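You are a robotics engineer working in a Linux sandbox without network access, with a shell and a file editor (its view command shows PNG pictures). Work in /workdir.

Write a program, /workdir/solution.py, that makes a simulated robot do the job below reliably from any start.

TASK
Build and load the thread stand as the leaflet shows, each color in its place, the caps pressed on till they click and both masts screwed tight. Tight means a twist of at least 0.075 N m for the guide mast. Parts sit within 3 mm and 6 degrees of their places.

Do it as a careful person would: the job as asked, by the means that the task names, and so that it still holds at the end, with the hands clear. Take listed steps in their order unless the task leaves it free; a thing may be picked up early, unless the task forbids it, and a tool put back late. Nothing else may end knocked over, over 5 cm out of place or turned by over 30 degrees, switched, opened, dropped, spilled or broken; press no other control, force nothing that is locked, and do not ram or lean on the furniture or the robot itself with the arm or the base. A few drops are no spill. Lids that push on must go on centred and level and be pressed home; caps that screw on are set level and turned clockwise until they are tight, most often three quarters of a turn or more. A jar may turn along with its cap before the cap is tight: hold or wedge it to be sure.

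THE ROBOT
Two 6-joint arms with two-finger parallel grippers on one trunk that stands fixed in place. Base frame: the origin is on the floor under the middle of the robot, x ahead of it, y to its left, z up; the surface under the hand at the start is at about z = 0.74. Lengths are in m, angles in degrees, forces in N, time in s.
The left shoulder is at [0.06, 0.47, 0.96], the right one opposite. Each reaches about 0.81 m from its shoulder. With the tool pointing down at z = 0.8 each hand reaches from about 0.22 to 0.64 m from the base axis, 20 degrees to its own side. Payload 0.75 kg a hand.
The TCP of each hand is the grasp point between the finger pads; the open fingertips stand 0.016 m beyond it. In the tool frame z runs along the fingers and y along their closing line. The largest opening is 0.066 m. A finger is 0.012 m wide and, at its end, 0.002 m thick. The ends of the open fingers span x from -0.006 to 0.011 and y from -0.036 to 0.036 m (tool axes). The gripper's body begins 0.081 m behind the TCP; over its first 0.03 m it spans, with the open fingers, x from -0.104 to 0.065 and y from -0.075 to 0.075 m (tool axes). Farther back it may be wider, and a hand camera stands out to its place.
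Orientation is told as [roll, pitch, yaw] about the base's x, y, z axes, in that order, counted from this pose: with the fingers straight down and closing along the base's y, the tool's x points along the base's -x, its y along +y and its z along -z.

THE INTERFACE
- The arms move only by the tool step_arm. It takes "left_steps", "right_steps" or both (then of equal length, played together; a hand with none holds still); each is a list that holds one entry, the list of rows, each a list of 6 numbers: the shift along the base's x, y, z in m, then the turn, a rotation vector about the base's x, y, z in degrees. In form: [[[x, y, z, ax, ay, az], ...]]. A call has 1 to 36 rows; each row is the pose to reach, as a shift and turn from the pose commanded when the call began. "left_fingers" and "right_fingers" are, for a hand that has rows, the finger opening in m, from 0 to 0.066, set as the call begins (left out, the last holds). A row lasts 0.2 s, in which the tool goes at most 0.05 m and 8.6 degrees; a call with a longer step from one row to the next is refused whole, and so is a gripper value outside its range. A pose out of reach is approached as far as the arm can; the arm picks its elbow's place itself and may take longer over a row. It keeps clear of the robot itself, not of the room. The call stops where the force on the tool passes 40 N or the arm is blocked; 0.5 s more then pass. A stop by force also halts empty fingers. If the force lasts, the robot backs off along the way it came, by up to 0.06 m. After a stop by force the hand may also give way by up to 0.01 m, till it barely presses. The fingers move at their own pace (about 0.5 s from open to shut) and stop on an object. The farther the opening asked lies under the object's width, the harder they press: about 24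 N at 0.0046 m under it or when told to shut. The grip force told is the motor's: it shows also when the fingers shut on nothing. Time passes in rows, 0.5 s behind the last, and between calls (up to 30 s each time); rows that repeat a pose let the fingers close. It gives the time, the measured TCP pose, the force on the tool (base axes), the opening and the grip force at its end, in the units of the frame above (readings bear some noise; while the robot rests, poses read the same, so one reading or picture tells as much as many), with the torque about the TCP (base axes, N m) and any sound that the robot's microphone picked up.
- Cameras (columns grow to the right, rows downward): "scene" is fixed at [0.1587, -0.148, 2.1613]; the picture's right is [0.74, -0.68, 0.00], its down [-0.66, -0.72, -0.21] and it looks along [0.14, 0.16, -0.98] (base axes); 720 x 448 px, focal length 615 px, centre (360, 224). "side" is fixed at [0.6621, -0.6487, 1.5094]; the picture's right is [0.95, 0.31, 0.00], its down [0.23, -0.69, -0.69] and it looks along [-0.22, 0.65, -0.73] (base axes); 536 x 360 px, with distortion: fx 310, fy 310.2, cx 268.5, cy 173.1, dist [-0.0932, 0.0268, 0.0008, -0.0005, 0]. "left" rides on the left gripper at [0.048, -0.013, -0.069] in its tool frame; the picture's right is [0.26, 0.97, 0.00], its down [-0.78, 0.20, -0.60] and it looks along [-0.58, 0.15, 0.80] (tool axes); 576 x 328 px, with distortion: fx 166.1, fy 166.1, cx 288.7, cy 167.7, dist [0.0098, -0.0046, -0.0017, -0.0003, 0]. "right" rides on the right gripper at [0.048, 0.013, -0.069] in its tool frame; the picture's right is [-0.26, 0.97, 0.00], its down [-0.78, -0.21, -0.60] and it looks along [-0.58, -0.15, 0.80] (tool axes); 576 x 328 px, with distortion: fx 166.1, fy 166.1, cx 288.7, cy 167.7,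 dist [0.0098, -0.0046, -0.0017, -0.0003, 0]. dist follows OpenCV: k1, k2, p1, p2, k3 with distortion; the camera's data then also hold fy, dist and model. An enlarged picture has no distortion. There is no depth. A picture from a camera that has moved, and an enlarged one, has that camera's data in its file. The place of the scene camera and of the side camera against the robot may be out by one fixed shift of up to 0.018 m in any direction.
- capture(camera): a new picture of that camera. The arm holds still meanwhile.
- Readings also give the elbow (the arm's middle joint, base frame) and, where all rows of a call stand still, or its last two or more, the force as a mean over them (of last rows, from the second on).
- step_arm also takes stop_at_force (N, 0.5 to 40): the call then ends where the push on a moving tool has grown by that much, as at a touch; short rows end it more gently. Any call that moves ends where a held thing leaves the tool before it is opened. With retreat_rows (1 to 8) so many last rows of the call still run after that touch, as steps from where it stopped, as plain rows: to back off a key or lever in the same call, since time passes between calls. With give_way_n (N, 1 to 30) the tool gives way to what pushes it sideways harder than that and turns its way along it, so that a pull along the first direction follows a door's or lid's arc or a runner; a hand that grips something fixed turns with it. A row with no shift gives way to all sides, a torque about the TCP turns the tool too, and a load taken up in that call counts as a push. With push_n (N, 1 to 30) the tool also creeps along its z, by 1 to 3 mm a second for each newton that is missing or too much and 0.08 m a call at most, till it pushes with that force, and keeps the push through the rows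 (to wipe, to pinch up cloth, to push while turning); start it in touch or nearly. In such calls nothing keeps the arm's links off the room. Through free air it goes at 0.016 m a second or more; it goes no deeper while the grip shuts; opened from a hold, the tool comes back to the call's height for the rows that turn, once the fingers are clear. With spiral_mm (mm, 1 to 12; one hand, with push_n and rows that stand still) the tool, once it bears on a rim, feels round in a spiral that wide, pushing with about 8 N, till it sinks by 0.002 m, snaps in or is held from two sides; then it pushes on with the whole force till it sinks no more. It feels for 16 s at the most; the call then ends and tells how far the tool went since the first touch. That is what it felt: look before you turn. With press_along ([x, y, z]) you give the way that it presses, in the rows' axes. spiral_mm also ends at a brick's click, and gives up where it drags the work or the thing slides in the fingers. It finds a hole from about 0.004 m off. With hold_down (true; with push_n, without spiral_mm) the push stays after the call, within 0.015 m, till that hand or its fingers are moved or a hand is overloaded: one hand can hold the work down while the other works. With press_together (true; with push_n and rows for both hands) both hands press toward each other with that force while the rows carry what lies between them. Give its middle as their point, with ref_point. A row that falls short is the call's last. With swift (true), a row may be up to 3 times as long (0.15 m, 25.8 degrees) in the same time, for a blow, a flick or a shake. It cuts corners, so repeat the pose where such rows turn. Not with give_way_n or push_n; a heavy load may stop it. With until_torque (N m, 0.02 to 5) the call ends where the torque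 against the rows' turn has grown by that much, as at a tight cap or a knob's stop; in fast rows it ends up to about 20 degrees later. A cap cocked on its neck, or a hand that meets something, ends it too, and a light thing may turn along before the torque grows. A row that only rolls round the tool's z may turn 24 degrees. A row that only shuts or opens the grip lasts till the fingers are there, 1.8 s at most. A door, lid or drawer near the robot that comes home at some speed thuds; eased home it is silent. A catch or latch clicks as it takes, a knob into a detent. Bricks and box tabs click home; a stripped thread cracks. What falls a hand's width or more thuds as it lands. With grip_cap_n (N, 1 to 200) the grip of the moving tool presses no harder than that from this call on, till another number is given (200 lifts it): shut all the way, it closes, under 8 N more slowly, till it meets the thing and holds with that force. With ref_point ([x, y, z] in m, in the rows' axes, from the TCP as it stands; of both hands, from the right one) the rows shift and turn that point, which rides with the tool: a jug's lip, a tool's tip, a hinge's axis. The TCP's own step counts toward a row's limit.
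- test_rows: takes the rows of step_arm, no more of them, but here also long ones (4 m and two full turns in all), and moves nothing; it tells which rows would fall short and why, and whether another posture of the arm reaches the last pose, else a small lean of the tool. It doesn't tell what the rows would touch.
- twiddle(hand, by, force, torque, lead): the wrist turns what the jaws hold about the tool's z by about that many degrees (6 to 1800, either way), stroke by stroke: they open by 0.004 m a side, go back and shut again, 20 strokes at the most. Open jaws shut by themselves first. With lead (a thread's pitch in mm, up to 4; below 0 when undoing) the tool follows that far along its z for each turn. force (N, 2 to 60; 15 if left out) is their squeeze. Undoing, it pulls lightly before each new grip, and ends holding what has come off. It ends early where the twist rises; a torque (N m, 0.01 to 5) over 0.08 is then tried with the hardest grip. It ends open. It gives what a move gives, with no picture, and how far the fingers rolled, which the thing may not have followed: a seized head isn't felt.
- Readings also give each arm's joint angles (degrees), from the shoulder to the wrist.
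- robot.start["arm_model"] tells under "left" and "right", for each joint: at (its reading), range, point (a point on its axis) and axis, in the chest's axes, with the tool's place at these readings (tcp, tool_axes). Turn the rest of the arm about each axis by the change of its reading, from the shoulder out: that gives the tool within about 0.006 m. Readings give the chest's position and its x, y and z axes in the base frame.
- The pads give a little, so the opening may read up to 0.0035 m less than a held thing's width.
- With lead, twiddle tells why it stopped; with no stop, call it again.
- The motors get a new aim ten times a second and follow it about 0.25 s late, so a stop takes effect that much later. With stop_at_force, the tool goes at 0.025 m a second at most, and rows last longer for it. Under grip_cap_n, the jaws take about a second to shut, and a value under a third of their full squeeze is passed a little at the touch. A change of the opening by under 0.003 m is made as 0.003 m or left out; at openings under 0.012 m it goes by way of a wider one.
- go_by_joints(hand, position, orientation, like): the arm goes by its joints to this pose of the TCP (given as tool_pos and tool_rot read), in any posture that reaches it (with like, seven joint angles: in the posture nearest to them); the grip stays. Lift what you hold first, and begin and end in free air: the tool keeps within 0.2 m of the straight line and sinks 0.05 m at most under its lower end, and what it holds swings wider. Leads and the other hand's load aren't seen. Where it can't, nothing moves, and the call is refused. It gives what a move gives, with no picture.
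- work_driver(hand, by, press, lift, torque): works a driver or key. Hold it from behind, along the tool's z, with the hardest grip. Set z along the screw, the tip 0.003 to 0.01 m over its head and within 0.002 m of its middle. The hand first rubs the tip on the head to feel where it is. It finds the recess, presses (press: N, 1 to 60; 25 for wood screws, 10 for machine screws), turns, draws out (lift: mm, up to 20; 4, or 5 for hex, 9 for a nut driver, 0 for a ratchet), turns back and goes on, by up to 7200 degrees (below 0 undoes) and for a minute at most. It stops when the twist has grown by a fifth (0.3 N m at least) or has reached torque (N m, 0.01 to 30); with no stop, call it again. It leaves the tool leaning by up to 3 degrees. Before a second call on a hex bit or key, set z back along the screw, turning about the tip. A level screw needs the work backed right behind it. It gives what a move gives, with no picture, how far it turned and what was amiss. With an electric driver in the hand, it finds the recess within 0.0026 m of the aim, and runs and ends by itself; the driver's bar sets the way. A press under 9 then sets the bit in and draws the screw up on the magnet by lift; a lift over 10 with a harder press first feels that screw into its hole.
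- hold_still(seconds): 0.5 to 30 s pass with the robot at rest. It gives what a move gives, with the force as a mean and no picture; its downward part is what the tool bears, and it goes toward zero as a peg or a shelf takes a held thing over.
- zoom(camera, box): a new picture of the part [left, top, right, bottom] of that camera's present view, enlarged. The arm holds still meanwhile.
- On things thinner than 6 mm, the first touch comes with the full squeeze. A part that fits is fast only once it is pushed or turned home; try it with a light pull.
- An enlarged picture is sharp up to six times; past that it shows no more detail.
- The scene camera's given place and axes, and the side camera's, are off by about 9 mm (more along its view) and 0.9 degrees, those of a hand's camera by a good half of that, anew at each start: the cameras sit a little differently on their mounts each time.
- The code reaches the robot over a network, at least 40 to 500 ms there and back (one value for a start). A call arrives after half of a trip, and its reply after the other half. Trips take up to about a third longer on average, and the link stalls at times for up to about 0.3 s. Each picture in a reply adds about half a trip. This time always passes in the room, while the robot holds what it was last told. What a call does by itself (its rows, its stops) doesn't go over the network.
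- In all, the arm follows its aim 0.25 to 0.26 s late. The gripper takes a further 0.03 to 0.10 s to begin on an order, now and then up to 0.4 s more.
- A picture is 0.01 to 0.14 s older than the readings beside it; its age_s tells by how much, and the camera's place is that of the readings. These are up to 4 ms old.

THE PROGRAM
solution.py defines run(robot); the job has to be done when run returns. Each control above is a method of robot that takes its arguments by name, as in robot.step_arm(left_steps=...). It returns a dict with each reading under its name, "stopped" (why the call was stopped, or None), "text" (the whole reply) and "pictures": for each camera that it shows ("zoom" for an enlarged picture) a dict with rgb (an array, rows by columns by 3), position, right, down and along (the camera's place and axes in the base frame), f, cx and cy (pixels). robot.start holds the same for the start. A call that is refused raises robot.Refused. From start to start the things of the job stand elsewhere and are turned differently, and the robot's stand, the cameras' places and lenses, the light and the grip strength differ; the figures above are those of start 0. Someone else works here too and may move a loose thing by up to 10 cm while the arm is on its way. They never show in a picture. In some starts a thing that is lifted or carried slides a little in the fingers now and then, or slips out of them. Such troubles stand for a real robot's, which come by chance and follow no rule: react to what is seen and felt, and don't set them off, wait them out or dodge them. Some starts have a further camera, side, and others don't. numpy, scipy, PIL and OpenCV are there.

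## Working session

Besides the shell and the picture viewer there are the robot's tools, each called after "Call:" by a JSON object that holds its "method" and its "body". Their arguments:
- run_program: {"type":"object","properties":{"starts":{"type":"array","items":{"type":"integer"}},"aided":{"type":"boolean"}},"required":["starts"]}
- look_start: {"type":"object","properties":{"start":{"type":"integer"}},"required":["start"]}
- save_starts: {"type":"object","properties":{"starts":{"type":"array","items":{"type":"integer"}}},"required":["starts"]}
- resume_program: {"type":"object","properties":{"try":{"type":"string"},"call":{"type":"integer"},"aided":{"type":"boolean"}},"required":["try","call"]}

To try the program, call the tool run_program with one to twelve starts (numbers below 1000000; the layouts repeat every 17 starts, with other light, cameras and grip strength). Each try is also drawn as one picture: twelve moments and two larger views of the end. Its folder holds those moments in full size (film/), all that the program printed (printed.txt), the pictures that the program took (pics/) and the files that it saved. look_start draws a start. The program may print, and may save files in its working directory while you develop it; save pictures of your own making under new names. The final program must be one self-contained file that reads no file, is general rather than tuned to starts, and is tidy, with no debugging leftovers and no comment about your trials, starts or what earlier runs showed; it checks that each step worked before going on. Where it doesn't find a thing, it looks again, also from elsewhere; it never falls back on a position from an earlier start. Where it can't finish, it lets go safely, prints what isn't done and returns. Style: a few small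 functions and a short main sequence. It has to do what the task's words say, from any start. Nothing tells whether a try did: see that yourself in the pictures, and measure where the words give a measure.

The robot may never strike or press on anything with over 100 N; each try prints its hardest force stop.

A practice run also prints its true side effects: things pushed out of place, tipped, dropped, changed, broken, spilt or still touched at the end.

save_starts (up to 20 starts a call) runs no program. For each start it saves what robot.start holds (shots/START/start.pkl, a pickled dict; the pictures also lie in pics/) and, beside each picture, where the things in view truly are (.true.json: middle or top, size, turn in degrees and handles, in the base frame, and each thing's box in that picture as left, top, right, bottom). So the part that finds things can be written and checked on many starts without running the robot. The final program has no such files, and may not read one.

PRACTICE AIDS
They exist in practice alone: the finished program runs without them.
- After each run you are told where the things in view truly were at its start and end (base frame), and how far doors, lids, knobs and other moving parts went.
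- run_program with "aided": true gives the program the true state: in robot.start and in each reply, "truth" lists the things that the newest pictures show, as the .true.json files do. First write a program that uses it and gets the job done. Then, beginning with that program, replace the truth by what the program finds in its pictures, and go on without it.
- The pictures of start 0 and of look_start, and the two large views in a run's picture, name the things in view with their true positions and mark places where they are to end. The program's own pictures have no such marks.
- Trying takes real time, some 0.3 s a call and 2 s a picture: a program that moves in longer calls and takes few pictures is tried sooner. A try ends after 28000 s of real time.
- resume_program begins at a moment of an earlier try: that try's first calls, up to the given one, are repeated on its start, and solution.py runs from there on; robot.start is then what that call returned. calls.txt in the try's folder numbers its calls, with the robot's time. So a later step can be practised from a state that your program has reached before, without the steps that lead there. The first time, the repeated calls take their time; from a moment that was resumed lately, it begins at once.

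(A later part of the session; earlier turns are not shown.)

```bash
cd /workdir; cat src/40_vision.py src/50_world.py
```

```text
# ---------------------------------------------------------------- pictures

def camera_pose(picture):
    U, _, V = np.linalg.svd(np.c_[picture['right'], picture['down'], picture['along']])
    return frame(picture['position'], U @ V)


def view_of(camera, picture):
    return View(camera, picture['rgb'], picture['f'], np.array([picture['cx'], picture['cy']]) - 0.5)


class View:
    """A picture without distortion; poses given to it are in the camera's frame."""

    def __init__(self, camera, rgb, f, centre):
        self.camera, self.rgb, self.f, self.centre = camera, rgb, f, centre
        self.size, self.tensors = np.array(rgb.shape[1::-1]), {}

    @cached_property
    def lab(self):
        return cv2.cvtColor(self.rgb.astype(np.float32) / 255, cv2.COLOR_RGB2Lab)

    def around(self, points):
        """The part of the view that shows these points."""
        uv = self.pixels(points)
        low, high = np.clip(uv.min(0) - 50, 0, self.size - 9).astype(int), np.maximum(uv.max(0) + 50, 9).astype(int)
        return View(self.camera, self.rgb[low[1]:high[1], low[0]:high[0]], self.f, self.centre - low)

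    def pixels(self, points):
        return self.centre + self.f * points[..., :2] / np.maximum(points[..., 2:], 1e-3)

    def shows(self, uv):
        return (uv > 3).all(-1) & (uv < self.size - 4).all(-1)

    def hue(self):
        """Colour, whatever the light's strength."""
        lab = cv2.GaussianBlur(self.lab, (0, 0), 0.8)
        return lab[..., 1:] / (lab[..., :1] + 16)

    def contrast(self, uv, normals, blur):
        """The step in colour across the normals at the pixels uv (n, k, 2)."""
        if blur not in self.tensors:
            self.tensors[blur] = edge_tensor(self.lab, blur)
        return across(cv2.remap(self.tensors[blur], uv.astype(np.float32), None, cv2.INTER_LINEAR), normals)

    def outline(self, shape, C, hiders=(), gap=4):
        """The shape's visible edge points, with their pixels and normals."""
        eye = inv(C)[:3, 3]
        points, tangents = shape.edges(eye, gap * norm(eye - shape.middle) / self.f)
        seen = put(C, points)
        uv = self.pixels(seen)
        keep = (seen[:, 2] > 0.01) & self.shows(uv)
        for other, pose, grow in hiders:
            back = inv(pose)
            keep[keep] = ~other.hides(back[:3, 3], put(back, seen[keep]), grow)
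        way = unit(self.pixels(put(C, points + 1e-4 * tangents)) - uv)
        return points[keep], uv[keep], np.c_[-way[:, 1], way[:, 0]][keep]

    def match(self, uv, normals, reach, blur):
        """The nearest clear edge along each normal, and a weight for it."""
        k = np.arange(-int(2 * reach) - 1, int(2 * reach) + 2) / 2
        e = self.contrast(uv[:, None] + k[:, None] * normals[:, None], normals[:, None], blur)
        inner = e[:, 1:-1]
        merit = np.minimum(inner, 10 + 0.2 * inner) * np.exp(-(k[1:-1] / reach) ** 2)
        merit *= (inner > e[:, :-2]) & (inner >= e[:, 2:])
        i, j = np.arange(len(uv)), merit.argmax(1) + 1
        a, b, c = e[i, j - 1], e[i, j], e[i, j + 1]
        found = merit.max(1) > 0
        offset = np.where(found, k[j] + 0.25 * (a - c) / np.minimum(a - 2 * b + c, -1e-6), 0)
        return uv + offset[:, None] * normals, found * np.clip((b - 1.5) / 5, 0, 1)

    def slide(self, uv, normals, spread):
        """Merits and shifts of a whole outline whose place has this covariance in pixels."""
        reach = np.minimum(3.5 * np.sqrt(np.diag(spread)) + 2, 130)
        blur = 1.0 if reach.max() < 14 else 1.5 if reach.max() < 35 else 2.5
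        shifts = np.stack(np.meshgrid(*[np.arange(-int(r / blur), int(r / blur) + 1) * blur for r in reach]), -1)
        flat, few = shifts.reshape(-1, 2), slice(None, None, 1 + len(uv) // 120)
        merit = np.minimum(self.contrast(uv[few, None] + flat, normals[few, None], blur), 10).mean(0)
        merit *= np.exp(-0.015 * (flat @ np.linalg.inv(spread + np.eye(2)) * flat).sum(1))
        merit = merit.reshape(shifts.shape[:2]).astype(np.float32)
        peaks = (merit == cv2.dilate(merit, np.ones((5, 5)))) & (merit >= 0.8 * merit.max())
        return zip(merit[peaks], shifts[peaks])


def edge_tensor(lab, blur):
    smooth = cv2.GaussianBlur(lab, (0, 0), blur) * np.float32([1, 1.5, 1.5]) * (blur / 13)
    gx, gy = cv2.Scharr(smooth, -1, 1, 0), cv2.Scharr(smooth, -1, 0, 1)
    return np.dstack([(gx * gx).sum(2), (gx * gy).sum(2), (gy * gy).sum(2)])


def across(tensor, normals):
    (xx, xy, yy), (nx, ny) = np.moveaxis(tensor, -1, 0), np.moveaxis(normals, -1, 0)
    return np.sqrt(np.maximum(3 * (xx * nx * nx + 2 * xy * nx * ny + yy * ny * ny) - 2 * (xx + yy), 0))


def pixel_slopes(view, C, points):
    """How the points' pixels move with a small twist of their frame: (n, 2, 6)."""
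    seen = put(C, points)
    moves = np.stack([np.broadcast_to(a, points.shape) for a in np.eye(3)] + [np.cross(a, points) for a in np.eye(3)], 1)
    moves = moves @ C[:3, :3].T
    slopes = (moves[..., :2] - moves[..., 2:] * (seen[:, :2] / seen[:, 2:])[:, None]) * view.f / seen[:, None, 2:]
    return slopes.transpose(0, 2, 1)


def refine(view, shape, C, prior, x, hiders, reaches):
    """Pulls the pose C @ twist(x) onto the edges. Gives x, the picture's information and the share that fits."""
    for reach in reaches:
        points, uv, normals = view.outline(shape, C @ twist(x), hiders)
        if len(points) < 12:
            return x, np.zeros((6, 6)), 0.0
        edge, weight = view.match(uv, normals, reach, 1.5 if reach > 4 else 1.0)
        J = (pixel_slopes(view, C @ twist(x), points) * normals[:, :, None]).sum(1)
        off, step = ((edge - uv) * normals).sum(1), np.zeros(6)
        for scale in (0.7, 0.4, 0.3, 0.3):
            w = weight / (1 + ((off - J @ step) / (scale * reach)) ** 2)
            H = J.T @ (J * w[:, None])
            step = np.linalg.solve(H + prior, J.T @ (w * off) - prior @ x)
        x = untwist(twist(x) @ twist(step))
    return x, H, np.mean(weight * (abs(off - J @ step) < 1))


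def fit(view, shape, C, spread, hiders=()):
    """Fits a shape that is expected at the pose C with this covariance; as refine, but searches first."""
    points, uv, normals = view.outline(shape, C, hiders)
    if len(points) < 12:
        return np.zeros(6), np.zeros((6, 6)), 0.0
    slopes = pixel_slopes(view, C, points)
    J, prior = slopes.mean(0), np.linalg.inv(spread)
    gain = spread @ J.T @ np.linalg.inv(J @ spread @ J.T + 0.1 * np.eye(2))
    left = spread - gain @ J @ spread
    rest = np.sqrt(np.einsum('nai,ij,naj->n', slopes, left, slopes).mean())
    draws = np.random.default_rng(0).multivariate_normal(np.zeros(6), left, int(min(rest ** 2 / 2, 60)), check_valid='ignore')
    starts = []
    for x in np.vstack([np.zeros(6), draws]):
        uv, normals = view.outline(shape, C @ twist(x), hiders)[1:]
        if len(uv) >= 12:
            starts += [(merit, x + gain @ shift) for merit, shift in view.slide(uv, normals, J @ spread @ J.T)]
    reaches = [r for r in (10, 7, 5) if r < 2.5 * rest] + [3, 2.5, 2, 2]
    fits = [refine(view, shape, C, prior, x, hiders, reaches)
            for _, x in sorted(starts, key=lambda s: -s[0])[:3 + len(draws) // 6]]
    return max(fits, key=lambda f: f[2] * np.exp(-0.01 * f[0] @ prior @ f[0]))

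# ---------------------------------------------------------------- the estimate of arms, cameras and things

def spread(flat, height, tilt, yaw=0.01):
    """Standard deviations of a pose, from mm and degrees."""
    return np.r_[np.array([flat, flat, height]) * MM, np.array([tilt, tilt, yaw]) * DEG]


def covariance(deviations, axes):
    """That of a pose whose deviations are told in the frame axes."""
    R = axes[:3, :3]
    A = np.block([[R, np.cross(axes[:3, 3], R.T).T], [0 * R, R]]) * deviations
    return A @ A.T


class Thing:
    """Its pose is kept in the frame of its carrier: a hand's name, another thing, or None for the room."""

    def __init__(self, kind, pose, at, carrier):
        self.kind, self.shape, self.pose, self.at, self.carrier = kind, SHAPES[kind], pose, at, carrier
        self.colour, self.fitting, self.done = None, 0, False

    def __str__(self):
        return f'{self.colour} {self.kind}' if self.colour else self.kind


class World:
    """An extended Kalman filter."""

    def __init__(self, scene_pose):
        self.x, self.P = np.zeros(0), np.zeros((0, 0))
        self.arm = {hand: self.extend(ARM_SPREAD) for hand in SIDE}
        self.scene, self.scene_pose = self.extend(spread(12, 16, 0.9, 0.9)), scene_pose
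        self.q, self.width, self.mount, self.things, self.table = {}, {}, {}, [], None

    def extend(self, deviations):
        at = np.arange(len(deviations)) + len(self.x)
        self.x, self.P = np.pad(self.x, (0, len(at))), np.pad(self.P, (0, len(at)))
        self.P[at, at] = deviations ** 2
        return at

    def add(self, kind, pose=np.eye(4), carrier=None):
        self.things.append(Thing(kind, pose, self.extend(np.zeros(6)), carrier))
        return self.things[-1]

    def all(self, kind):
        return [t for t in self.things if t.kind == kind]

    def table_points(self):
        return put(self.camera('scene'), self.table)

    def tool(self, hand, x=None):
        return forward(hand, self.q[hand], (self.x if x is None else x)[self.arm[hand]])

    def camera(self, name, x=None):
        x = self.x if x is None else x
        if name == 'scene':
            return self.scene_pose @ twist(x[self.scene])
        return self.tool(name, x) @ self.mount[name] @ twist(x[self.arm[name]][SEAT])

    def own(self, thing, x=None):
        return thing.pose @ twist((self.x if x is None else x)[thing.at])

    def pose(self, item, x=None):
        if isinstance(item, Thing):
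            return self.pose(item.carrier, x) @ self.own(item, x)
        return self.tool(item, x) if item else np.eye(4)

    def columns(self, *items):
        """The entries of the state that these things and cameras depend on."""
        return set().union(*[{*i.at, *self.columns(i.carrier)} if isinstance(i, Thing) else self.arm.get(i, self.scene)
                             for i in items if i])

    def joints(self, hand, T, near=np.zeros(6)):
        return backward(hand, T, self.x[self.arm[hand]], near)

    def moved(self, hand, q):
        """Takes new joint readings; the passing joint errors fade as the arm moves."""
        keep = np.exp(-abs(q - self.q.get(hand, q)).max() / (25 * DEG))
        at = self.arm[hand][DRIFT]
        self.x[at] *= keep
        self.P[at] *= keep
        self.P[:, at] *= keep
        self.P[at, at] += (1 - keep ** 2) * DRIFT_SPREAD ** 2
        self.q[hand] = q

    def doubt(self, thing, deviations, point=None, axes=np.eye(4)):
        """A covariance of the thing's pose, told along the axes and about a point: its origin, if none is given."""
        pose = self.pose(thing)
        return covariance(deviations, inv(pose) @ frame(pose[:3, 3] if point is None else point, axes[:3, :3]))

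    def loosen(self, thing, doubt):
        self.P[np.ix_(thing.at, thing.at)] += doubt

    def reset(self, thing, pose, carrier=None):
        """Forgets where the thing was and takes this pose for certain."""
        thing.pose, thing.carrier = pose, carrier
        self.x[thing.at] = self.P[thing.at] = self.P[:, thing.at] = 0

    def lose(self, thing):
        """Sinks a thing whose place isn't known under the floor, where it is in nobody's way."""
        self.reset(thing, raised(self.pose(thing), -9))

    def is_lost(self, thing):
        return self.pose(thing)[2, 3] < 0

    def lost(self):
        return [t for t in self.things if not t.carrier and self.is_lost(t)]

    def hand_over(self, thing, carrier):
        """Gives the thing, where it is, to another carrier."""
        pose_of = lambda x: inv(self.pose(carrier, x)) @ self.pose(thing, x)
        pose, F = pose_of(self.x), np.eye(len(self.x))
        F[thing.at] = jacobian(lambda x: untwist(inv(pose) @ pose_of(x)), self.x, self.columns(thing, carrier))[1]
        self.P = F @ self.P @ F.T
        thing.pose, thing.carrier, self.x[thing.at] = pose, carrier, 0

    def update(self, measure, columns, H, h):
        """Takes a measurement of measure(x) in information form: matrix H and vector h."""
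        x = self.x
        for _ in range(2):
            value, G = jacobian(measure, x, columns)
            K = self.P @ G.T @ np.linalg.inv(np.eye(len(H)) + H @ G @ self.P @ G.T)
            x = self.x + K @ (h - H @ (value + G @ (self.x - x)))
        P = self.P - K @ H @ G @ self.P
        self.x, self.P = x, (P + P.T) / 2

    def insist(self, measure, items, deviations):
        """Takes the knowledge that measure(x) is about zero."""
        self.update(measure, self.columns(*items), np.diag(np.asarray(deviations) ** -2.0), np.zeros(len(deviations)))

    def hand_shape(self, hand):
        return hand_shape(round(self.width[hand], 3))

    def hiders(self, camera, *sought):
        """All that may stand between the camera and what is sought."""
        back = inv(self.camera(camera))
        found = [(t.shape, back @ self.pose(t), 0.5 * MM) for t in self.things if t not in sought]
        for hand in SIDE:
            shape = finger_shape(round(self.width[hand] + 4 * MM, 3)) if hand == camera else self.hand_shape(hand)
            found.append((shape, back @ self.tool(hand), 1.5 * MM))
        return found

    def observe(self, view, shape, item, hiders, least, doubt=0, near=None):
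        """Fits the shape of a thing or hand in the view and takes the fit in, if at least this share of it fits.

        The search covers the covariance near, or else the estimate's own and a doubt whether the thing has moved.
        """
        C = inv(self.camera(view.camera)) @ self.pose(item)
        deviation = lambda x: untwist(inv(self.camera(view.camera, x) @ C) @ self.pose(item, x))
        G = jacobian(deviation, self.x, self.columns(view.camera, item))[1]
        ray = put(inv(C), [0, 0, 0]) - shape.middle
        floor = np.diag(spread(0.08, 0.08, 0.1, 0.1) ** 2)
        floor[:3, :3] += np.outer(ray, ray) * 0.003 ** 2
        S = G @ self.P @ G.T + floor
        search = S + doubt if near is None else near + floor
        x, H, share = fit(view, shape, C, search, hiders)
        pull, soften = np.linalg.solve(search, x), np.linalg.inv(np.eye(6) + H @ floor)
        H, h = soften @ H, soften @ (H @ x + pull)
        moved = evidence(S + doubt, H, h) - evidence(S, H, h)
        trace('see', view, shape, C, x, hiders, share, np.sqrt(x @ pull), item, moved)  # DEV
        if share < least or x @ pull > 36:
            return False
        if moved > 4:
            self.loosen(item, doubt)
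        self.update(deviation, self.columns(view.camera, item), H, h)
        return True

    def see(self, view, thing, least, doubt=0, near=None):
        return self.observe(view, thing.shape, thing, self.hiders(view.camera, thing), least, doubt, near)


def evidence(S, H, h):
    """The log of how well the covariance S accounts for a measurement in information form."""
    return (h @ np.linalg.solve(np.linalg.inv(S) + H, h) - np.linalg.slogdet(np.eye(6) + H @ S)[1]) / 2


@lru_cache(None)
def finger_shape(width):
    return Shape(*fingers(width))


@lru_cache(None)
def hand_shape(width):
    return Shape(*PALM, *fingers(width))
```

```bash
cd /workdir; cat src/60_robot.py src/65_motion.py src/68_look.py
```

```text
# ---------------------------------------------------------------- driving the robot

PLAY = np.array([0.17, 1.1, 0.4, 0.2, 0.25, 0.2]) * DEG   # friction holds a joint this far either side of its rest
STIFFNESS = np.array([43, 265, 227, 10, 60, 10])          # N m per radian
SAG = np.array([0, -1.2, -0.35, 0, -0.1, 0]) * DEG        # the mean of command minus reading


class Rig:
    """The robot together with the estimate of its world."""

    def __init__(self, robot):
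        self.robot, start = robot, robot.start
        self.lens = {name: start['pictures'][name] for name in ('scene', 'left', 'right')}
        self.world = World(camera_pose(self.lens['scene']))
        self.slack, self.sounds = {hand: np.zeros(6) for hand in SIDE}, ''
        self.take(start)
        for hand in SIDE:
            self.world.mount[hand] = inv(forward(hand, self.world.q[hand])) @ camera_pose(self.lens[hand])

    def take(self, reply):
        """Takes in the readings of a reply."""
        self.reading = reply
        self.sounds += str(reply.get('heard', ''))
        for hand, side in SIDE.items():
            R = Rotation.from_euler('xyz', reply[hand + '_tool_rot'], degrees=True).as_matrix() @ DOWN
            coarse = np.delete(reply[hand + '_joint angles'], 2) * DEG * [-side, 1, 1, -side, 1, -side]
            self.world.moved(hand, polish(hand, frame(reply[hand + '_tool_pos'], R), coarse))
            self.world.width[hand] = reply[hand + '_width']
        return reply

    def call(self, tool, **arguments):
        try:
            return self.take(getattr(self.robot, tool)(**arguments))
        except self.robot.Refused as refusal:
            raise Failed(f'{tool} was refused: {refusal}')

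    def drive(self, hand, path, width=None, pace=1.0, touching=False, **options):
        """Moves through joint readings, with the commands led by what friction will hold back."""
        world, commands = self.world, []
        at, slack = world.q[hand], self.slack[hand]
        before = at + SAG + slack
        for q in path:
            lead = np.where(abs(q - at) > 0.01 * DEG, np.sign(q - at) * PLAY, np.clip(slack, -PLAY, PLAY))
            first, last = at + SAG + slack, q + SAG + lead
            if abs(lead - slack).max() > 0.3 * DEG and abs(q - at).max() < 6 * DEG:
                commands += list(np.linspace(first, at + SAG + lead, 1 + row_count(hand, first, at + SAG + lead, 1))[1:])
                first = commands[-1]
            commands += list(np.linspace(first, last, 1 + row_count(hand, first, last, pace))[1:])
            at, slack = q, lead
        commands.append(commands[-1])
        if width is not None:
            options[hand + '_fingers'] = float(width)
        for i in range(0, len(commands), 36):
            rows = [row(forward(hand, before), forward(hand, c)) for c in commands[i:i + 36]]
            reply = self.call('step_arm', **{hand + '_steps': [rows]}, **options)
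            before = commands[i:i + 36][-1]
            lag = before - SAG - world.q[hand]
            trace('drive', hand, lag, at - world.q[hand], reply)  # DEV
            if reply['stopped'] or ('out of reach' in reply['text'] and abs(lag).max() > 4 * DEG):
                self.slack[hand] = -SAG
                raise Failed(f"the {hand} hand was stopped: {reply['stopped'] or 'out of reach'}")
        self.slack[hand] = lag if touching else slack + 0.4 * (lag - slack)
        return reply

    def swing(self, hand, q):
        """Takes the wrist through lying straight: by the joints, which is safer, or else in rows."""
        side, T = SIDE[hand], forward(hand, q + SAG)
        try:
            reply = self.call('go_by_joints', hand=hand, position=T[:3, 3].tolist(),
                              orientation=Rotation.from_matrix(T[:3, :3] @ DOWN).as_euler('xyz', degrees=True).tolist(),
                              like=np.insert(q / DEG * [-side, 1, 1, -side, 1, -side], 2, 0).tolist())
        except Failed as e:
            trace('refused', fmt(self.world.q[hand] / DEG), fmt(q / DEG), e)  # DEV
            reply = self.drive(hand, [q])
        self.slack[hand] = q - self.world.q[hand]
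        trace('swung', hand, fmt(self.slack[hand] / DEG))  # DEV
        if reply['stopped']:
            raise Failed(f'the {hand} wrist could not be turned over')

    def fingers(self, hand, width):
        """Sets the opening and gives the one that is reached."""
        self.call('step_arm', **{hand + '_steps': [[[0.0] * 6] * 3], hand + '_fingers': float(width)})
        return self.world.width[hand]

    def picture(self, camera, points=None, margin=0.0):
        """An enlarged picture around points of the world, or the whole view."""
        lens, world = self.lens[camera], self.world
        size = np.array(lens['rgb'].shape[1::-1])
        middle, half = size / 2, size / 2
        if points is not None:
            seen = put(inv(world.camera(camera)), points)
            depth = np.maximum(seen[:, 2:], 0.02)
            uv = np.array([lens['cx'], lens['cy']]) + lens['f'] * seen[:, :2] / depth
            low = np.clip((uv - lens['f'] * margin / depth).min(0), 0, size)
            high = np.clip((uv + lens['f'] * margin / depth).max(0), 0, size)
            half = size / 2 * np.clip(((high - low) / size).max(), 1 / 6, 1)
            middle = np.clip((low + high) / 2, half, size - half)
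        corners = [int(round(v)) for v in np.r_[middle - half, middle + half]]
        return view_of(camera, self.robot.zoom(camera=camera, box=corners)['pictures']['zoom'])


def polish(hand, T, q):
    """The joints near q that give the pose T as read, which is finer than the angles as read."""
    scale = np.r_[[1 / (0.05 * MM)] * 3, [1 / (0.03 * DEG)] * 3]
    for _ in range(2):
        off, J = jacobian(lambda q: scale * untwist(inv(T) @ forward(hand, q)), q)
        q = q - np.linalg.solve(J.T @ J + np.eye(6) / DEG ** 2, J.T @ off)
    return q


def row(origin, T):
    turned = Rotation.from_matrix(T[:3, :3] @ origin[:3, :3].T).as_rotvec(degrees=True)
    return [float(v) for v in np.r_[T[:3, 3] - origin[:3, 3], turned]]


def row_count(hand, a, b, pace):
    poses = [forward(hand, q) for q in np.linspace(a, b, 7)]
    steps = np.array([untwist(inv(p) @ n) for p, n in zip(poses, poses[1:])]) * 6
    most = max(norm(steps[:, :3], axis=1).max() / 0.045, norm(steps[:, 3:], axis=1).max() / (8 * DEG),
               abs(b - a).max() / (14 * DEG))
    return int(most / pace) + 1



# ---------------------------------------------------------------- moving without touching anything

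PLATFORM = Shape(box(-400, 185, -620, 620, 760, 855),
                 *[Lathe([(120, 850), (85, 950), (85, 1050)], at=(60, 470 * side, 0)) for side in SIDE.values()])
HOVER = 45 * MM


def parked(hand):
    return np.array([-90 * SIDE[hand], -35, 130, 0, 85, 0]) * DEG


def obstacles(world, skip=None, others=()):
    """Shape, middle and inverse pose of all that stands about, and of other shapes in their poses."""
    found = [(t.shape, world.pose(t)) for t in world.things if t.carrier not in SIDE and t is not skip]
    return [(shape, put(pose, shape.middle), inv(pose)) for shape, pose in [*found, *others, (PLATFORM, np.eye(4))]]


def arm_points(world, hand, q, body):
    """Points of the forearm and of the body that the tool carries."""
    elbow, wrist, tool = links(hand, q, world.x[world.arm[hand]])
    axis = np.linspace(wrist, (wrist + elbow) / 2, 8)
    return np.vstack([put(tool, body), *(axis + 0.035 * way for way in np.r_[np.eye(3), -np.eye(3)])])


def clearance(points, things):
    """How far the points stay from the table and the things, up to 4 cm."""
    least, low, high = min(0.04, points[:, 2].min() - TABLE + 2 * MM), points.min(0), points.max(0)
    for shape, middle, back in things:
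        if least > 0 and norm(middle - np.clip(middle, low, high)) < shape.radius + least:
            local = put(back, points)
            near = (abs(local - shape.middle) < shape.half + least).all(1)
            if near.any():
                least = min(least, shape.distance(local[near]).min())
    return least


def line(world, hand, q, T, step=10 * MM):
    """Joint readings along the straight way from the readings q to the tool pose T."""
    start = forward(hand, q, world.x[world.arm[hand]])
    way, path = untwist(inv(start) @ T), [q]
    count = int(max(norm(way[:3]) / step, norm(way[3:]) / (3 * DEG))) + 1
    for i in range(count):
        path.append(world.joints(hand, start @ twist(way * (i + 1) / count), path[-1]))
    return path[1:]


def glide(rig, hand, T, **options):
    return rig.drive(hand, line(rig.world, hand, rig.world.q[hand], T), **options)


def rise(rig, hand, height, **options):
    return glide(rig, hand, raised(rig.world.tool(hand), height), **options)


def lifted(world, hand, q, top):
    """Joint readings on a way up to the height top: straight as far as the joints allow, else by the shoulder alone."""
    path, tool = [q], lambda q: forward(hand, q, world.x[world.arm[hand]])
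    for step in np.diff([*np.arange(tool(q)[2, 3], top - 1 * MM, 0.02), top]):
        last = path[-1]
        q = world.joints(hand, raised(tool(last), step), last)
        straight = joint_room(q) > min(0, joint_room(last)) and abs(q - last).max() < 10 * DEG
        path.append(q if straight else last - [0, step / 0.6, 0, 0, 0, 0])
    return path


def corners_between(a, b):
    """The corners of a way from the joint readings a to b on which the wrist, if it has to turn over, does so alone."""
    if a[4] * b[4] >= 0:
        return [a, b]
    straight, bend = a + (b - a) * a[4] / (a[4] - b[4]), np.eye(6)[4] * np.sign(a[4]) * 11 * DEG
    return [a, straight + bend, straight - bend, b]


def travel(rig, hand, goal, width=None):
    """Goes to the joint readings goal, over the top of whatever stands in the way."""
    world, routes = rig.world, []
    things, ends = obstacles(world), (world.q[hand], goal)
    body = np.vstack([world.hand_shape(hand).points] +
                     [put(world.own(t), t.shape.points) for t in world.things if t.carrier == hand])
    for top in np.arange(min(forward(hand, q, world.x[world.arm[hand]])[2, 3] for q in ends), 1.25, 0.03):
        out, back = [lifted(world, hand, q, top) for q in ends]
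        corners = corners_between(out[-1], back[-1])
        across = np.vstack([np.linspace(a, b, 2 + int(abs(b - a).max() / (3 * DEG))) for a, b in zip(corners, corners[1:])])
        routes.append((min(clearance(arm_points(world, hand, q, body), things) for q in across), out, corners, back))
        if routes[-1][0] > 0.03:
            break
    least, out, corners, back = max(routes, key=lambda route: route[0])
    if least < 0.01:
        raise Failed(f'there is no free way for the {hand} hand')
    if len(corners) > 2:
        rig.drive(hand, out + corners[1:2])
        rig.swing(hand, corners[2])
        out = []
    rig.drive(hand, out + back[::-1], width)


def park(rig, hand):
    if abs(rig.world.q[hand] - parked(hand)).max() > 10 * DEG:
        travel(rig, hand, parked(hand))


def reach(rig, hand, T, height, width=None):
    """Brings the hand to a height over the tool pose T, with the other one out of the way."""
    park(rig, OTHER[hand])
    travel(rig, hand, lifted(rig.world, hand, rig.world.joints(hand, T), T[2, 3] + height)[-1], width)


# ---------------------------------------------------------------- looking

HUES = {'cone': {'red': (0.8, 0.6), 'yellow': (0, 1), 'blue': (0.2, -1)}, 'reel': {'green': (-0.6, 0.8), 'pink': (0.9, 0.4)}}


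def points_of(world, *things):
    return np.vstack([put(world.pose(t), t.shape.points) for t in things])


def slips(world, thing):
    """How a thing may have moved unseen: down and round the closing line in a hand, or else along the table."""
    middle = put(world.pose(thing), thing.shape.middle)
    if thing.carrier in SIDE:
        tool = world.tool(thing.carrier)
        return (world.doubt(thing, spread(0.1, 5, 0)) +
                world.doubt(thing, np.r_[2 * MM, 0, 2 * MM, 0, 3 * DEG, 0], put(tool, PAD), tool))
    if thing.carrier:
        return world.doubt(thing, spread(0.5, 2, 2))
    return world.doubt(thing, spread(4, 0.2, 0.1, 0.01 if thing.kind in ROUND and thing.pose[2, 2] > 0.7 else 1.5), middle)


def find(world, view, thing, still=False):
    """Whether the thing shows where it should, or where it may have slipped to; in a hand, that may be far."""
    least = 0.35 if thing.kind in ('mast', 'guide') else 0.52
    return any(world.see(view, thing, least, size ** 2 * slips(world, thing))
               for size in ([0] if still else [1, 4] if thing.carrier in SIDE else [1]))


def look(rig, camera, things, points=None, margin=12 * MM, still=None):
    """Takes a picture of the things, or of these points, and tells for each thing whether it was found."""
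    view = rig.picture(camera, points_of(rig.world, *things) if points is None else points, margin)
    return [find(rig.world, view, thing, thing is still) for thing in things]


def overlook(rig, hand, point, swing=0.0):
    """Brings the hand's camera to where it has the point before it, if it can from the side swing."""
    world = rig.world
    for share, tilt, height in product((1, 0.5, 0), (25, 35, 10, 45, 55, -5), (0.14, 0.2, 0.26)):
        R = leaning(bearing(hand, point) + share * swing, tilt * DEG)
        T = frame(point + R[:, 2] * height / R[2, 2], R)
        q = world.joints(hand, T)
        if joint_room(q) > 4 * DEG and clearance(arm_points(world, hand, q, hand_shape(OPEN).points), obstacles(world)) > 0.03:
            return reach(rig, hand, T, 0, OPEN)
    raise Failed(f'the {hand} camera finds no place to look from')


def nearer_hand(point):
    return 'left' if point[1] > 0 else 'right'


def visit(rig, thing):
    """Looks at a thing from nearby, from other sides if need be; gives the view in which it was found, if any."""
    world = rig.world
    point = world.pose(thing)[:3, 3]
    for swing in (0, 50, -50):
        overlook(rig, nearer_hand(point), point, swing * DEG)
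        view = rig.picture(nearer_hand(point), points_of(world, thing), 25 * MM)
        if find(world, view, thing):
            return view


def survey(rig):
    """Sees from above which things have left their places, and seeks them and all other lost things."""
    world = rig.world
    for hand in SIDE:
        park(rig, hand)
    view = mosaic(rig, 'scene')
    for thing in world.things:
        if not thing.carrier and thing.kind not in ('rests', 'leaflet') and not world.is_lost(thing):
            part = view.around(put(inv(world.camera('scene')), points_of(world, thing)))
            if not world.see(part, thing, 0.3, slips(world, thing)):
                world.lose(thing)
    sweep(world, view)


def search(rig, things):
    """Seeks those of the things that are lost with the hands' cameras: where they last were, then all over the table."""
    world = rig.world
    spots = [t.pose[:2, 3] for t in things if world.is_lost(t)] + [(x, y) for y in (-0.35, -0.1, 0.1, 0.35) for x in (0.4, 0.6)]
    for spot in spots:
        if any(map(world.is_lost, things)):
            overlook(rig, nearer_hand(spot), np.r_[spot, TABLE + 0.06])
            sweep(world, mosaic(rig, nearer_hand(spot)))
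    for thing in filter(world.is_lost, things):
        raise Failed(f'the {thing} was not found')


def calibrate(rig, hand):
    """Learns the errors of an arm and its camera from views of its fingers and of the base."""
    world, seen = rig.world, 0
    base = world.all('base')[0]
    for swing in (0, 50, -45):
        overlook(rig, hand, put(world.pose(base), base.shape.middle) + [0, 0.05 * SIDE[hand], 0], SIDE[hand] * swing * DEG)
        tips = finger_edges(world.width[hand])
        if not seen:
            world.observe(rig.picture(hand, put(world.tool(hand), tips.points), 12 * MM), tips, hand, (), 0.6)
        seen += look(rig, hand, [base], margin=40 * MM)[0]
    if seen < 2:
        raise Failed(f'the {hand} camera does not find the base')


def hue_of(rig, thing):
    """The colour of the thread on the side of a cone or reel."""
    world = rig.world
    view = visit(rig, thing)
    if not view:
        world.lose(thing)
        survey(rig)
        search(rig, [thing])
        view = visit(rig, thing)
    if not view:
        raise Failed(f'the colour of the {thing.kind} was not seen')
    C = inv(world.camera(view.camera)) @ world.pose(thing)
    side = thing.shape.points[abs(thing.shape.points[:, 2] - 25 * MM) < 15 * MM]
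    uv = view.pixels(put(C, side[~thing.shape.hides(inv(C)[:3, 3], side, -1 * MM)]))
    return np.median(view.hue()[tuple(uv[view.shows(uv)].astype(int).T[::-1])], 0)


def tell_colours(rig, kind):
    """Names the colours of the cones or reels that aren't in their places yet."""
    things = [t for t in rig.world.all(kind) if not t.done]
    names = [name for name in HUES[kind] if not any(t.done and t.colour == name for t in rig.world.things)]
    hues = [unit(hue_of(rig, thing)) for thing in things]
    trace('hue', kind, np.array(hues).ravel())  # DEV
    for thing, name in zip(things, max(permutations(names), key=lambda order: sum(map(np.dot, hues, map(HUES[kind].get, order))))):
        thing.colour = name
```

```bash
cd /workdir; cat src/70_plan.py src/75_handle.py src/77_fasten.py
```

```text
# ---------------------------------------------------------------- choosing hands, grips and stops

PAD = np.array([4, 0, 9]) * MM
# For each kind: the height at which it is best gripped, its width there, and the opening that passes over it, in mm.
GRIPS = {'cone pin': (66, 8, 24), 'spool pin': (52, 8, 24), 'seat': (21, 20.5, 38), 'cone': (48, 35, 54),
         'reel': (36, 31.5, 50), 'cap': (12, 17, 32), 'bobbin': (10, 20.8, 36), 'mast': (105, 14, 32), 'guide': (7.5, 22, 36)}

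# A way to hold a thing: its cost so far, its further cost at the goal, the tool's pose in the thing's frame before
# and after the closing fingers have squared the thing, and the tool's poses in the room for taking and putting it.
Hold = namedtuple('Hold', 'cost fitting hand grip squared tools')


class Site:
    """Where a thing goes: at xy of the host, or of the room, down from the height entry to seat, in mm.

    It is let go the height short over its seat.
    """

    def __init__(self, host, xy, entry, seat, short=0, resting=np.eye(4)):
        self.host, self.xy, self.resting = host, xy, resting
        self.seat, self.depth, self.short = seat * MM, (entry - seat) * MM, short * MM

    def pose(self, world, height=0.0):
        """The pose of a thing that is at this height over its seat."""
        host = world.pose(self.host)
        point = put(host, np.r_[np.multiply(self.xy, MM), self.seat + height])
        return frame(point, about(2, yaw_of(host))) @ self.resting


def grip_pose(point, R, depth=0):
    """The tool's pose in the frame of a thing that it holds at this point."""
    return frame(np.array(point) * MM, R) @ frame(-PAD - depth * MM * UP)


@lru_cache(None)
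def grips(kind, lying):
    """All the holds for a thing of this kind."""
    shape, height = SHAPES[kind], GRIPS[kind][0]
    if kind == 'guide':
        found = [(abs(roll) / 10 + abs(skew) / 3, (s / 60) ** 2, [0, s, height], leaning(90 * DEG, tilt * DEG), 1,
                  about(1, roll * DEG) @ about(2, skew * DEG))
                 for s in (0, -35, -65, -115, -132) for tilt in (0, 15, 30, 40, 47, 53)
                 for roll in (0, 10, -10, 20, -20, 28, -28) for skew in (0, 7, -7, 14, -14, 20, -20)]
    elif lying:
        found = [(abs(share - 0.4) * 3 + depth / 3 + abs(skew) / 4, np.inf,
                  [0, 0, share * shape.middle[2] * 2 / MM], leaning(0, tilt * DEG), depth, about(0, skew * DEG))
                 for share in (0.25, 0.4, 0.55, 0.7) for tilt in (-75, -60, -52, -45, 65, 75, 90, 105, 120, 130, 138)
                 for depth in (0, 3.5) for skew in (0, 25, -25)]
    else:
        found = [(0, ((tilt - 25) / 15 if kind == 'mast' else (tilt - 35) / 35) ** 2, [0, 0, height], leaning(0, tilt * DEG), 0, np.eye(3))
                 for tilt in (0, 8, 15, 25, 35, 43, 50, 57, 65, 75)]
    palm = Shape(*PALM).points
    return [Hold(cost, fitting, hand, grip_pose(point, slant @ R, depth), grip_pose(point, R, depth), ())
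            for cost, fitting, point, R, depth, slant in found
            if shape.distance(put(grip_pose(point, R, depth), palm)).min() > 3 * MM for hand in SIDE]


@lru_cache(None)
def spins(count):
    return np.array([frame(R=about(2, a)) for a in np.arange(count) * 2 * np.pi / count])


def strains(world, hand, tools, height):
    """How awkward each tool pose is for the arm that comes down to it from this height."""
    low = world.joints(hand, tools)
    high = world.joints(hand, raised(tools, height), low)
    room = np.minimum(joint_room(low), joint_room(high)) * (low[:, 4] * high[:, 4] > 0)
    return np.where(room > 0, (8 * DEG / (room + 2 * DEG)) ** 2 + 0.15 * (low[:, 3] ** 2 + low[:, 5] ** 2), np.inf)


class Planner:
    """Finds the holds with which a thing can be taken and put."""

    def __init__(self, world, thing, to_come=()):
        self.world, self.thing, self.things = world, thing, obstacles(world, thing, others=to_come)
        self.body = hand_shape(GRIPS[thing.kind][2] * MM).points
        self.turns = spins(48 if thing.kind in ROUND else 2)

    def crowding(self, hand, T, height):
        """How tight the way down to the tool pose is."""
        points = arm_points(self.world, hand, self.world.joints(hand, T), self.body)
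        if clearance(points, self.things) < 1.5 * MM:
            return np.inf
        gap = min(clearance(points + z * UP, self.things) for z in (10 * MM, height / 2, height))
        return (8 * MM / gap) ** 2 if gap > 2.5 * MM else np.inf

    def easiest(self, holds, pose, height=HOVER, count=1):
        """The cheapest of the holds for coming down from a height to the thing's pose, or to one that looks the same."""
        poses, queue, found = pose @ self.turns, [], {}
        for hand in {hold.hand for hold in holds}:
            own = [n for n, hold in enumerate(holds) if hold.hand == hand]
            tools = (poses @ np.array([holds[n].grip for n in own])[:, None]).reshape(-1, 4, 4)
            costs = np.repeat([holds[n].cost for n in own], len(poses)) + 8 * tools[:, 2, 1] ** 2
            costs += strains(self.world, hand, tools, height)
            queue += [(costs[i], own[i // len(poses)], i % len(poses), False) for i in np.flatnonzero(costs < 40)]
        heapq.heapify(queue)
        while queue and len(found) < count and queue[0][0] < 40:
            cost, n, i, checked = heapq.heappop(queue)
            hold = holds[n]
            if checked:
                found.setdefault(n, hold._replace(cost=cost, grip=hold.squared, tools=(*hold.tools, poses[i] @ hold.grip)))
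            elif n not in found:
                heapq.heappush(queue, (cost + self.crowding(hold.hand, poses[i] @ hold.grip, height), n, i, True))
        return list(found.values())

    def fitting(self, holds, site, count=1):
        holds = [hold._replace(cost=hold.cost + hold.fitting) for hold in holds]
        return self.easiest(holds, site.pose(self.world, site.short), site.depth + HOVER, count)

    def stops(self, site, lying):
        """Free sites where the thing may rest for a while, the nearest to its goal first."""
        world, kind, table = self.world, self.thing.kind, self.world.table_points()
        if 'pin' in kind and not lying:
            found = [Site(world.all('base')[0], xy, BASE_TOP, PIN_FOOT) for xy in CONE_HOLES + SPOOL_HOLES]
        else:
            ways = [np.eye(4)] if kind in ROUND else spins(24)[:12]
            if lying:
                ways = [raised(pose, -TABLE) for pose in resting(kind, True)[1::12]]
            found = [Site(None, p[:2] / MM, TABLE / MM, TABLE / MM, 0, way) for way in ways for p in table
                     if p[0] < 0.62 and abs(p[1]) < 0.5]
        for stop in sorted(found, key=lambda s: norm((s.pose(world) - site.pose(world))[:2, 3])):
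            points = put(stop.pose(world), self.thing.shape.points) + stop.depth * UP
            if (norm(points[::20, None, :2] - table[:, :2], axis=2).min(1).max() < 0.04 and
                    all(clearance(points + z * UP, self.things) > 25 * MM for z in (0.026, 0.06))):
                yield stop

    def detours(self, starts, ends, stops, best):
        """Legs to stops where one of the holds ends can take over, till none can be much cheaper than the best."""
        for n, stop in enumerate(stops if starts and ends else ()):
            if best < starts[0].cost + ends[0].cost + 4 + n / 30:
                break
            pose, height = stop.pose(self.world), stop.depth + HOVER
            for onward in self.easiest(ends, pose, height):
                for hold in self.easiest(starts, pose, height):
                    best = min(best, hold.cost + onward.cost + 2)
                    yield hold.cost + onward.cost + 2, hold, stop

    def next_leg(self, site):
        """A hold and the site to take the thing to with it: the goal, or a stop from which other holds get there."""
        world, kind, pose = self.world, self.thing.kind, self.world.pose(self.thing)
        if self.thing.carrier in SIDE:
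            grip = inv(world.own(self.thing))
            starts = [Hold(0, self.thing.fitting, self.thing.carrier, grip, grip, ())]
        else:
            starts = self.easiest(grips(kind, pose[2, 2] < 0.7), pose, count=16)
        legs = [(hold.cost, hold, site) for hold in self.fitting(starts, site)]
        best = legs[0][0] if legs else np.inf
        if best > 7:
            legs += self.detours(starts, self.fitting(grips(kind, False), site, 8), self.stops(site, False), best)
        if not legs and pose[2, 2] < 0.7:
            raising = [hold for hold in grips(kind, True) if hold.grip[2, 2] < -0.1]
            legs += self.detours(starts, raising, self.stops(site, True), best)
        TR['why'] = len(starts)  # DEV
        if not legs:
            raise Failed(f'no hand can bring the {self.thing} to its place')
        return min(legs, key=lambda leg: leg[0])[1:]


# ---------------------------------------------------------------- taking and putting

def holds(rig, hand, thing):
    return abs(rig.world.width[hand] + 1.3 * MM - GRIPS[thing.kind][1] * MM) < 3.5 * MM


def grasp(rig, hand, thing):
    """Shuts the fingers on the thing, which squares it between them."""
    world = rig.world
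    rig.fingers(hand, 0)
    trace('grip', thing, '%.1f' % (world.width[hand] / MM))  # DEV
    if not holds(rig, hand, thing):
        rig.fingers(hand, GRIPS[thing.kind][2] * MM)
        raise Failed(f'the fingers missed the {thing}')
    world.hand_over(thing, hand)
    tool, free = world.tool(hand), 2 if thing.kind in ROUND else 1
    world.loosen(thing, world.doubt(thing, np.r_[0.5 * MM, 4 * MM, 0.5 * MM, 8 * DEG, 0.7 * DEG, 8 * DEG], put(tool, PAD), tool))
    point = put(inv(world.own(thing)), PAD) * (np.arange(3) >= free)
    world.insist(lambda x: np.r_[put(world.own(thing, x), point)[1], world.own(thing, x)[1, free:3]], [thing],
                 [0.3 * MM] + [1 * DEG] * (3 - free))


def take(rig, thing, hold):
    """Comes down on the thing, looking as it goes, and grips it."""
    world, hand = rig.world, hold.hand
    relative = inv(world.pose(thing)) @ hold.tools[0]
    above = points_of(world, thing)[:, 2].max() + 25 * MM - hold.tools[0][2, 3]
    reach(rig, hand, hold.tools[0], max(HOVER, above), GRIPS[thing.kind][2] * MM)
    for height in (15 * MM, 0):
        if not look(rig, hand, [thing])[0]:
            raise Failed(f'the {thing} is not where it was')
        glide(rig, hand, raised(world.pose(thing) @ relative, height))
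    trace('at', fmt(untwist(inv(world.pose(thing) @ relative) @ world.tool(hand))[:3] / MM))  # DEV
    grasp(rig, hand, thing)
    thing.fitting = hold.fitting


def offset(world, thing, site):
    """Where the thing is against its seat."""
    return world.pose(thing)[:3, 3] - site.pose(world)[:3, 3]


def gap(world, thing, site):
    """How high the thing is over its seat; the guide, at its higher end."""
    return offset(world, thing, site)[2] + (thing.kind == 'guide') * abs(world.pose(thing)[2, 1]) * MAST_STUDS[0][1] * MM


def sight(rig, hand, thing, site):
    """Looks at the whole base, then closely at the thing, its site and what is there; tells if both were found."""
    world, host = rig.world, site.host
    if not host:
        return look(rig, hand, [thing])[0]
    base = host.carrier or host
    if thing.kind == 'guide':
        return any([all(look(rig, camera, [base, *world.all('mast'), thing])[::3]) for camera in (hand, 'scene')])
    stack = [host] + [t for t in world.things if t.carrier is host and t.done] if host.carrier else []
    around = site.pose(world, site.depth)[:3, 3] + 30 * MM * np.r_[np.eye(3)[:2], -np.eye(3)]
    found = look(rig, hand, [base]) + look(rig, hand, [base, *stack, thing], np.vstack([points_of(world, thing), around]), still=base)
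    return any(found[:-1]) and found[-1]


def lower(rig, thing, hold, site):
    """Carries the thing to its site and lets it down into it, anew if it comes to stand on the rim."""
    world, hand = rig.world, hold.hand
    turned = inv(site.pose(world, site.short)) @ hold.tools[-1] @ world.own(thing)
    aim = lambda height: site.pose(world, height) @ turned @ inv(world.own(thing))
    reach(rig, hand, aim(site.depth), HOVER - 5 * MM)
    if not sight(rig, hand, thing, site):
        raise Failed(f'the {thing} or its place is not where it was')
    for _ in range(6):
        for height in (10 * MM, 7 * MM, 4 * MM):
            glide(rig, hand, aim(site.depth + height))
            sight(rig, hand, thing, site)
            trace('over', fmt(offset(world, thing, site) / MM))  # DEV
            if norm(offset(world, thing, site)[:2]) < (1.5 * MM if site.host else 5 * MM):
                break
        glide(rig, hand, aim(max(site.depth - 14 * MM, site.short - 2 * MM)), touching=True, pace=0.2)
        trace('read', fmt(offset(world, thing, site) / MM), fmt(rig.reading[hand + '_ft_force']))  # DEV
        sight(rig, hand, thing, site)
        trace('seen', fmt(offset(world, thing, site) / MM), 'entry %.0f' % (site.depth / MM))  # DEV
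        if gap(world, thing, site) < max(site.depth - 4 * MM, site.short + 2 * MM):
            break
        glide(rig, hand, aim(site.depth + 20 * MM))
    else:
        raise Failed(f'the {thing} does not go in')
    if gap(world, thing, site) > site.short + 1.5 * MM:
        glide(rig, hand, aim(site.short - 2 * MM), touching=True, pace=0.2)
        trace('down', fmt(offset(world, thing, site) / MM), fmt(rig.reading[hand + '_ft_force']))  # DEV


def let_go(rig, hand, thing, site):
    """Opens the fingers, draws back and sees that the thing sits in its site."""
    world = rig.world
    world.hand_over(thing, site.host)
    rig.fingers(hand, GRIPS[thing.kind][2] * MM)
    if site.host:
        world.reset(thing, frame(np.r_[site.xy, 0] * MM + site.seat * UP, about(2, yaw_of(thing.pose))), site.host)
    world.loosen(thing, world.doubt(thing, spread(0.3, 0.4, 1 if 'pin' in thing.kind else 0.4) if site.host else spread(1.5, 1, 1)))
    rise(rig, hand, 30 * MM)
    seen = sight(rig, hand, thing, site)
    trace('left', thing, fmt(offset(world, thing, site) / MM), 'tilt', fmt(world.pose(thing)[:2, 2] / DEG))  # DEV
    if not seen or (site.host and (norm(offset(world, thing, site)[:2]) > 3 * MM or gap(world, thing, site) > 2.5 * MM)):
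        raise Failed(f'the {thing} does not sit in its place')



# ---------------------------------------------------------------- pressing and screwing

TIGHT, TURNS, SWING = 0.1, 5, 70 * DEG


def swing_round(rig, hand, mast, goal, **options):
    """Swings the tool round the mast toward this heading from the arm's bearing; gives the angle that it managed."""
    world, things = rig.world, obstacles(rig.world, mast)
    axis, start, path = frame(world.pose(mast)[:3, 3]), world.tool(hand), [world.q[hand]]
    room = lambda q: min(1, joint_room(q) / (4 * DEG),
                         clearance(arm_points(world, hand, q, world.hand_shape(hand).points), things) / (8 * MM))
    angle = (bearing(hand, axis[:3, 3]) + goal - yaw_of(start) + np.pi) % (2 * np.pi) - np.pi
    steps = 1 + int(abs(angle) / (7.5 * DEG))
    for share in np.arange(1, steps + 1) / steps:
        q = world.joints(hand, axis @ frame(R=about(2, share * angle)) @ inv(axis) @ start, path[-1])
        if room(q) < room(path[-1]) or abs(q - path[-1]).max() > 25 * DEG:
            break
        path.append(q)
    rig.drive(hand, path, **options)
    return abs(angle) * (len(path) - 1) / steps


def regrip(rig, hand, mast, site, tilt, heading, shut=True):
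    """Lets go of the mast, swings to the heading, centres the fingers on it and shuts them."""
    world, (height, _, opening) = rig.world, GRIPS['mast']
    rig.fingers(hand, opening * MM)
    swing_round(rig, hand, mast, heading)
    world.loosen(mast, world.doubt(mast, spread(0.1, 0.5, 0.3)))
    world.loosen(site.host, world.doubt(site.host, spread(1.5, 0, 0, 0.5), world.pose(mast)[:3, 3]))
    if not look(rig, hand, [site.host, mast], points_of(world, mast), 25 * MM)[1]:
        raise Failed('the mast is not on its stud')
    glide(rig, hand, frame(site.pose(world)[:3, 3]) @ grip_pose([0, 0, height], leaning(yaw_of(world.tool(hand)), tilt)))
    if shut:
        rig.fingers(hand, 0)
        if not holds(rig, hand, mast):
            raise Failed('the fingers missed the mast')


def twists(rig, hand, mast, site, tilt, shut):
    """The twists that the wrist feels on a short way clockwise round the mast."""
    regrip(rig, hand, mast, site, tilt, 20 * DEG, shut)
    for heading in np.arange(13, -16, -7) * DEG:
        swing_round(rig, hand, mast, heading, touching=shut)
        yield rig.reading[hand + '_torque'][2]


def screw(rig, hand, mast, site):
    """Turns the mast down its thread, and on till the fingers slip on it at a twist that is felt to be enough."""
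    world = rig.world
    world.hand_over(mast, site.host)
    tilt = np.arccos(-world.tool(hand)[2, 2])
    turned = swing_round(rig, hand, mast, -SWING, touching=True)
    for _ in range(40):
        regrip(rig, hand, mast, site, tilt, SWING)
        turned += swing_round(rig, hand, mast, -SWING, touching=True)
        trace('stroke', '%.0f' % (turned / DEG), 'gap', fmt(offset(world, mast, site) / MM), 'base', fmt(world.pose(site.host)[:2, 3] / MM))  # DEV
        if turned > TURNS * 2 * np.pi:
            gripping, free = [list(twists(rig, hand, mast, site, tilt, shut)) for shut in (True, False)]
            trace('twists', gripping, free, rig.reading['clock'])  # DEV
            if max(gripping) - np.mean(free) > TIGHT:
                return
    raise Failed('the mast does not get tight')


def click_on(rig, hand, cap, site):
    """Presses the cap harder and harder till it clicks.

    Each joint is bent as far as a force straight down would bend it, and what drifts all the same is taken back.
    """
    world, bias = rig.world, 0
    held, centred = world.own(cap)[:3, 3], frame(-offset(world, cap, site) * [1, 1, 0]) @ world.tool(hand)
    for force in np.arange(4, 32, 1.5):
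        if 'snap' in rig.sounds or norm(rig.reading[hand + '_ft_force']) > 36:
            break
        q = world.joints(hand, raised(centred, world.pose(cap)[2, 3] - put(centred, held)[2]), world.q[hand])
        slopes = jacobian(lambda q: put(forward(hand, q), held), q)[1]
        bias += 0.6 * (q - world.q[hand])
        rig.drive(hand, [q + bias - force * slopes[2] / STIFFNESS], touching=True, pace=0.2)
        trace('press', force, rig.sounds, fmt(offset(world, cap, site) / MM), fmt(untwist(world.tool(hand) @ inv(centred))[3:] / DEG), fmt(rig.reading[hand + '_ft_force']), np.round(rig.reading[hand + '_torque'], 2), 'bias', np.round(bias / DEG, 2), 'slack', np.round(rig.slack[hand] / DEG, 2))  # DEV
    rig.drive(hand, [world.q[hand]])
    world.hand_over(cap, site.host)
    if 'snap' not in rig.sounds:
        raise Failed('the cap does not click')
```

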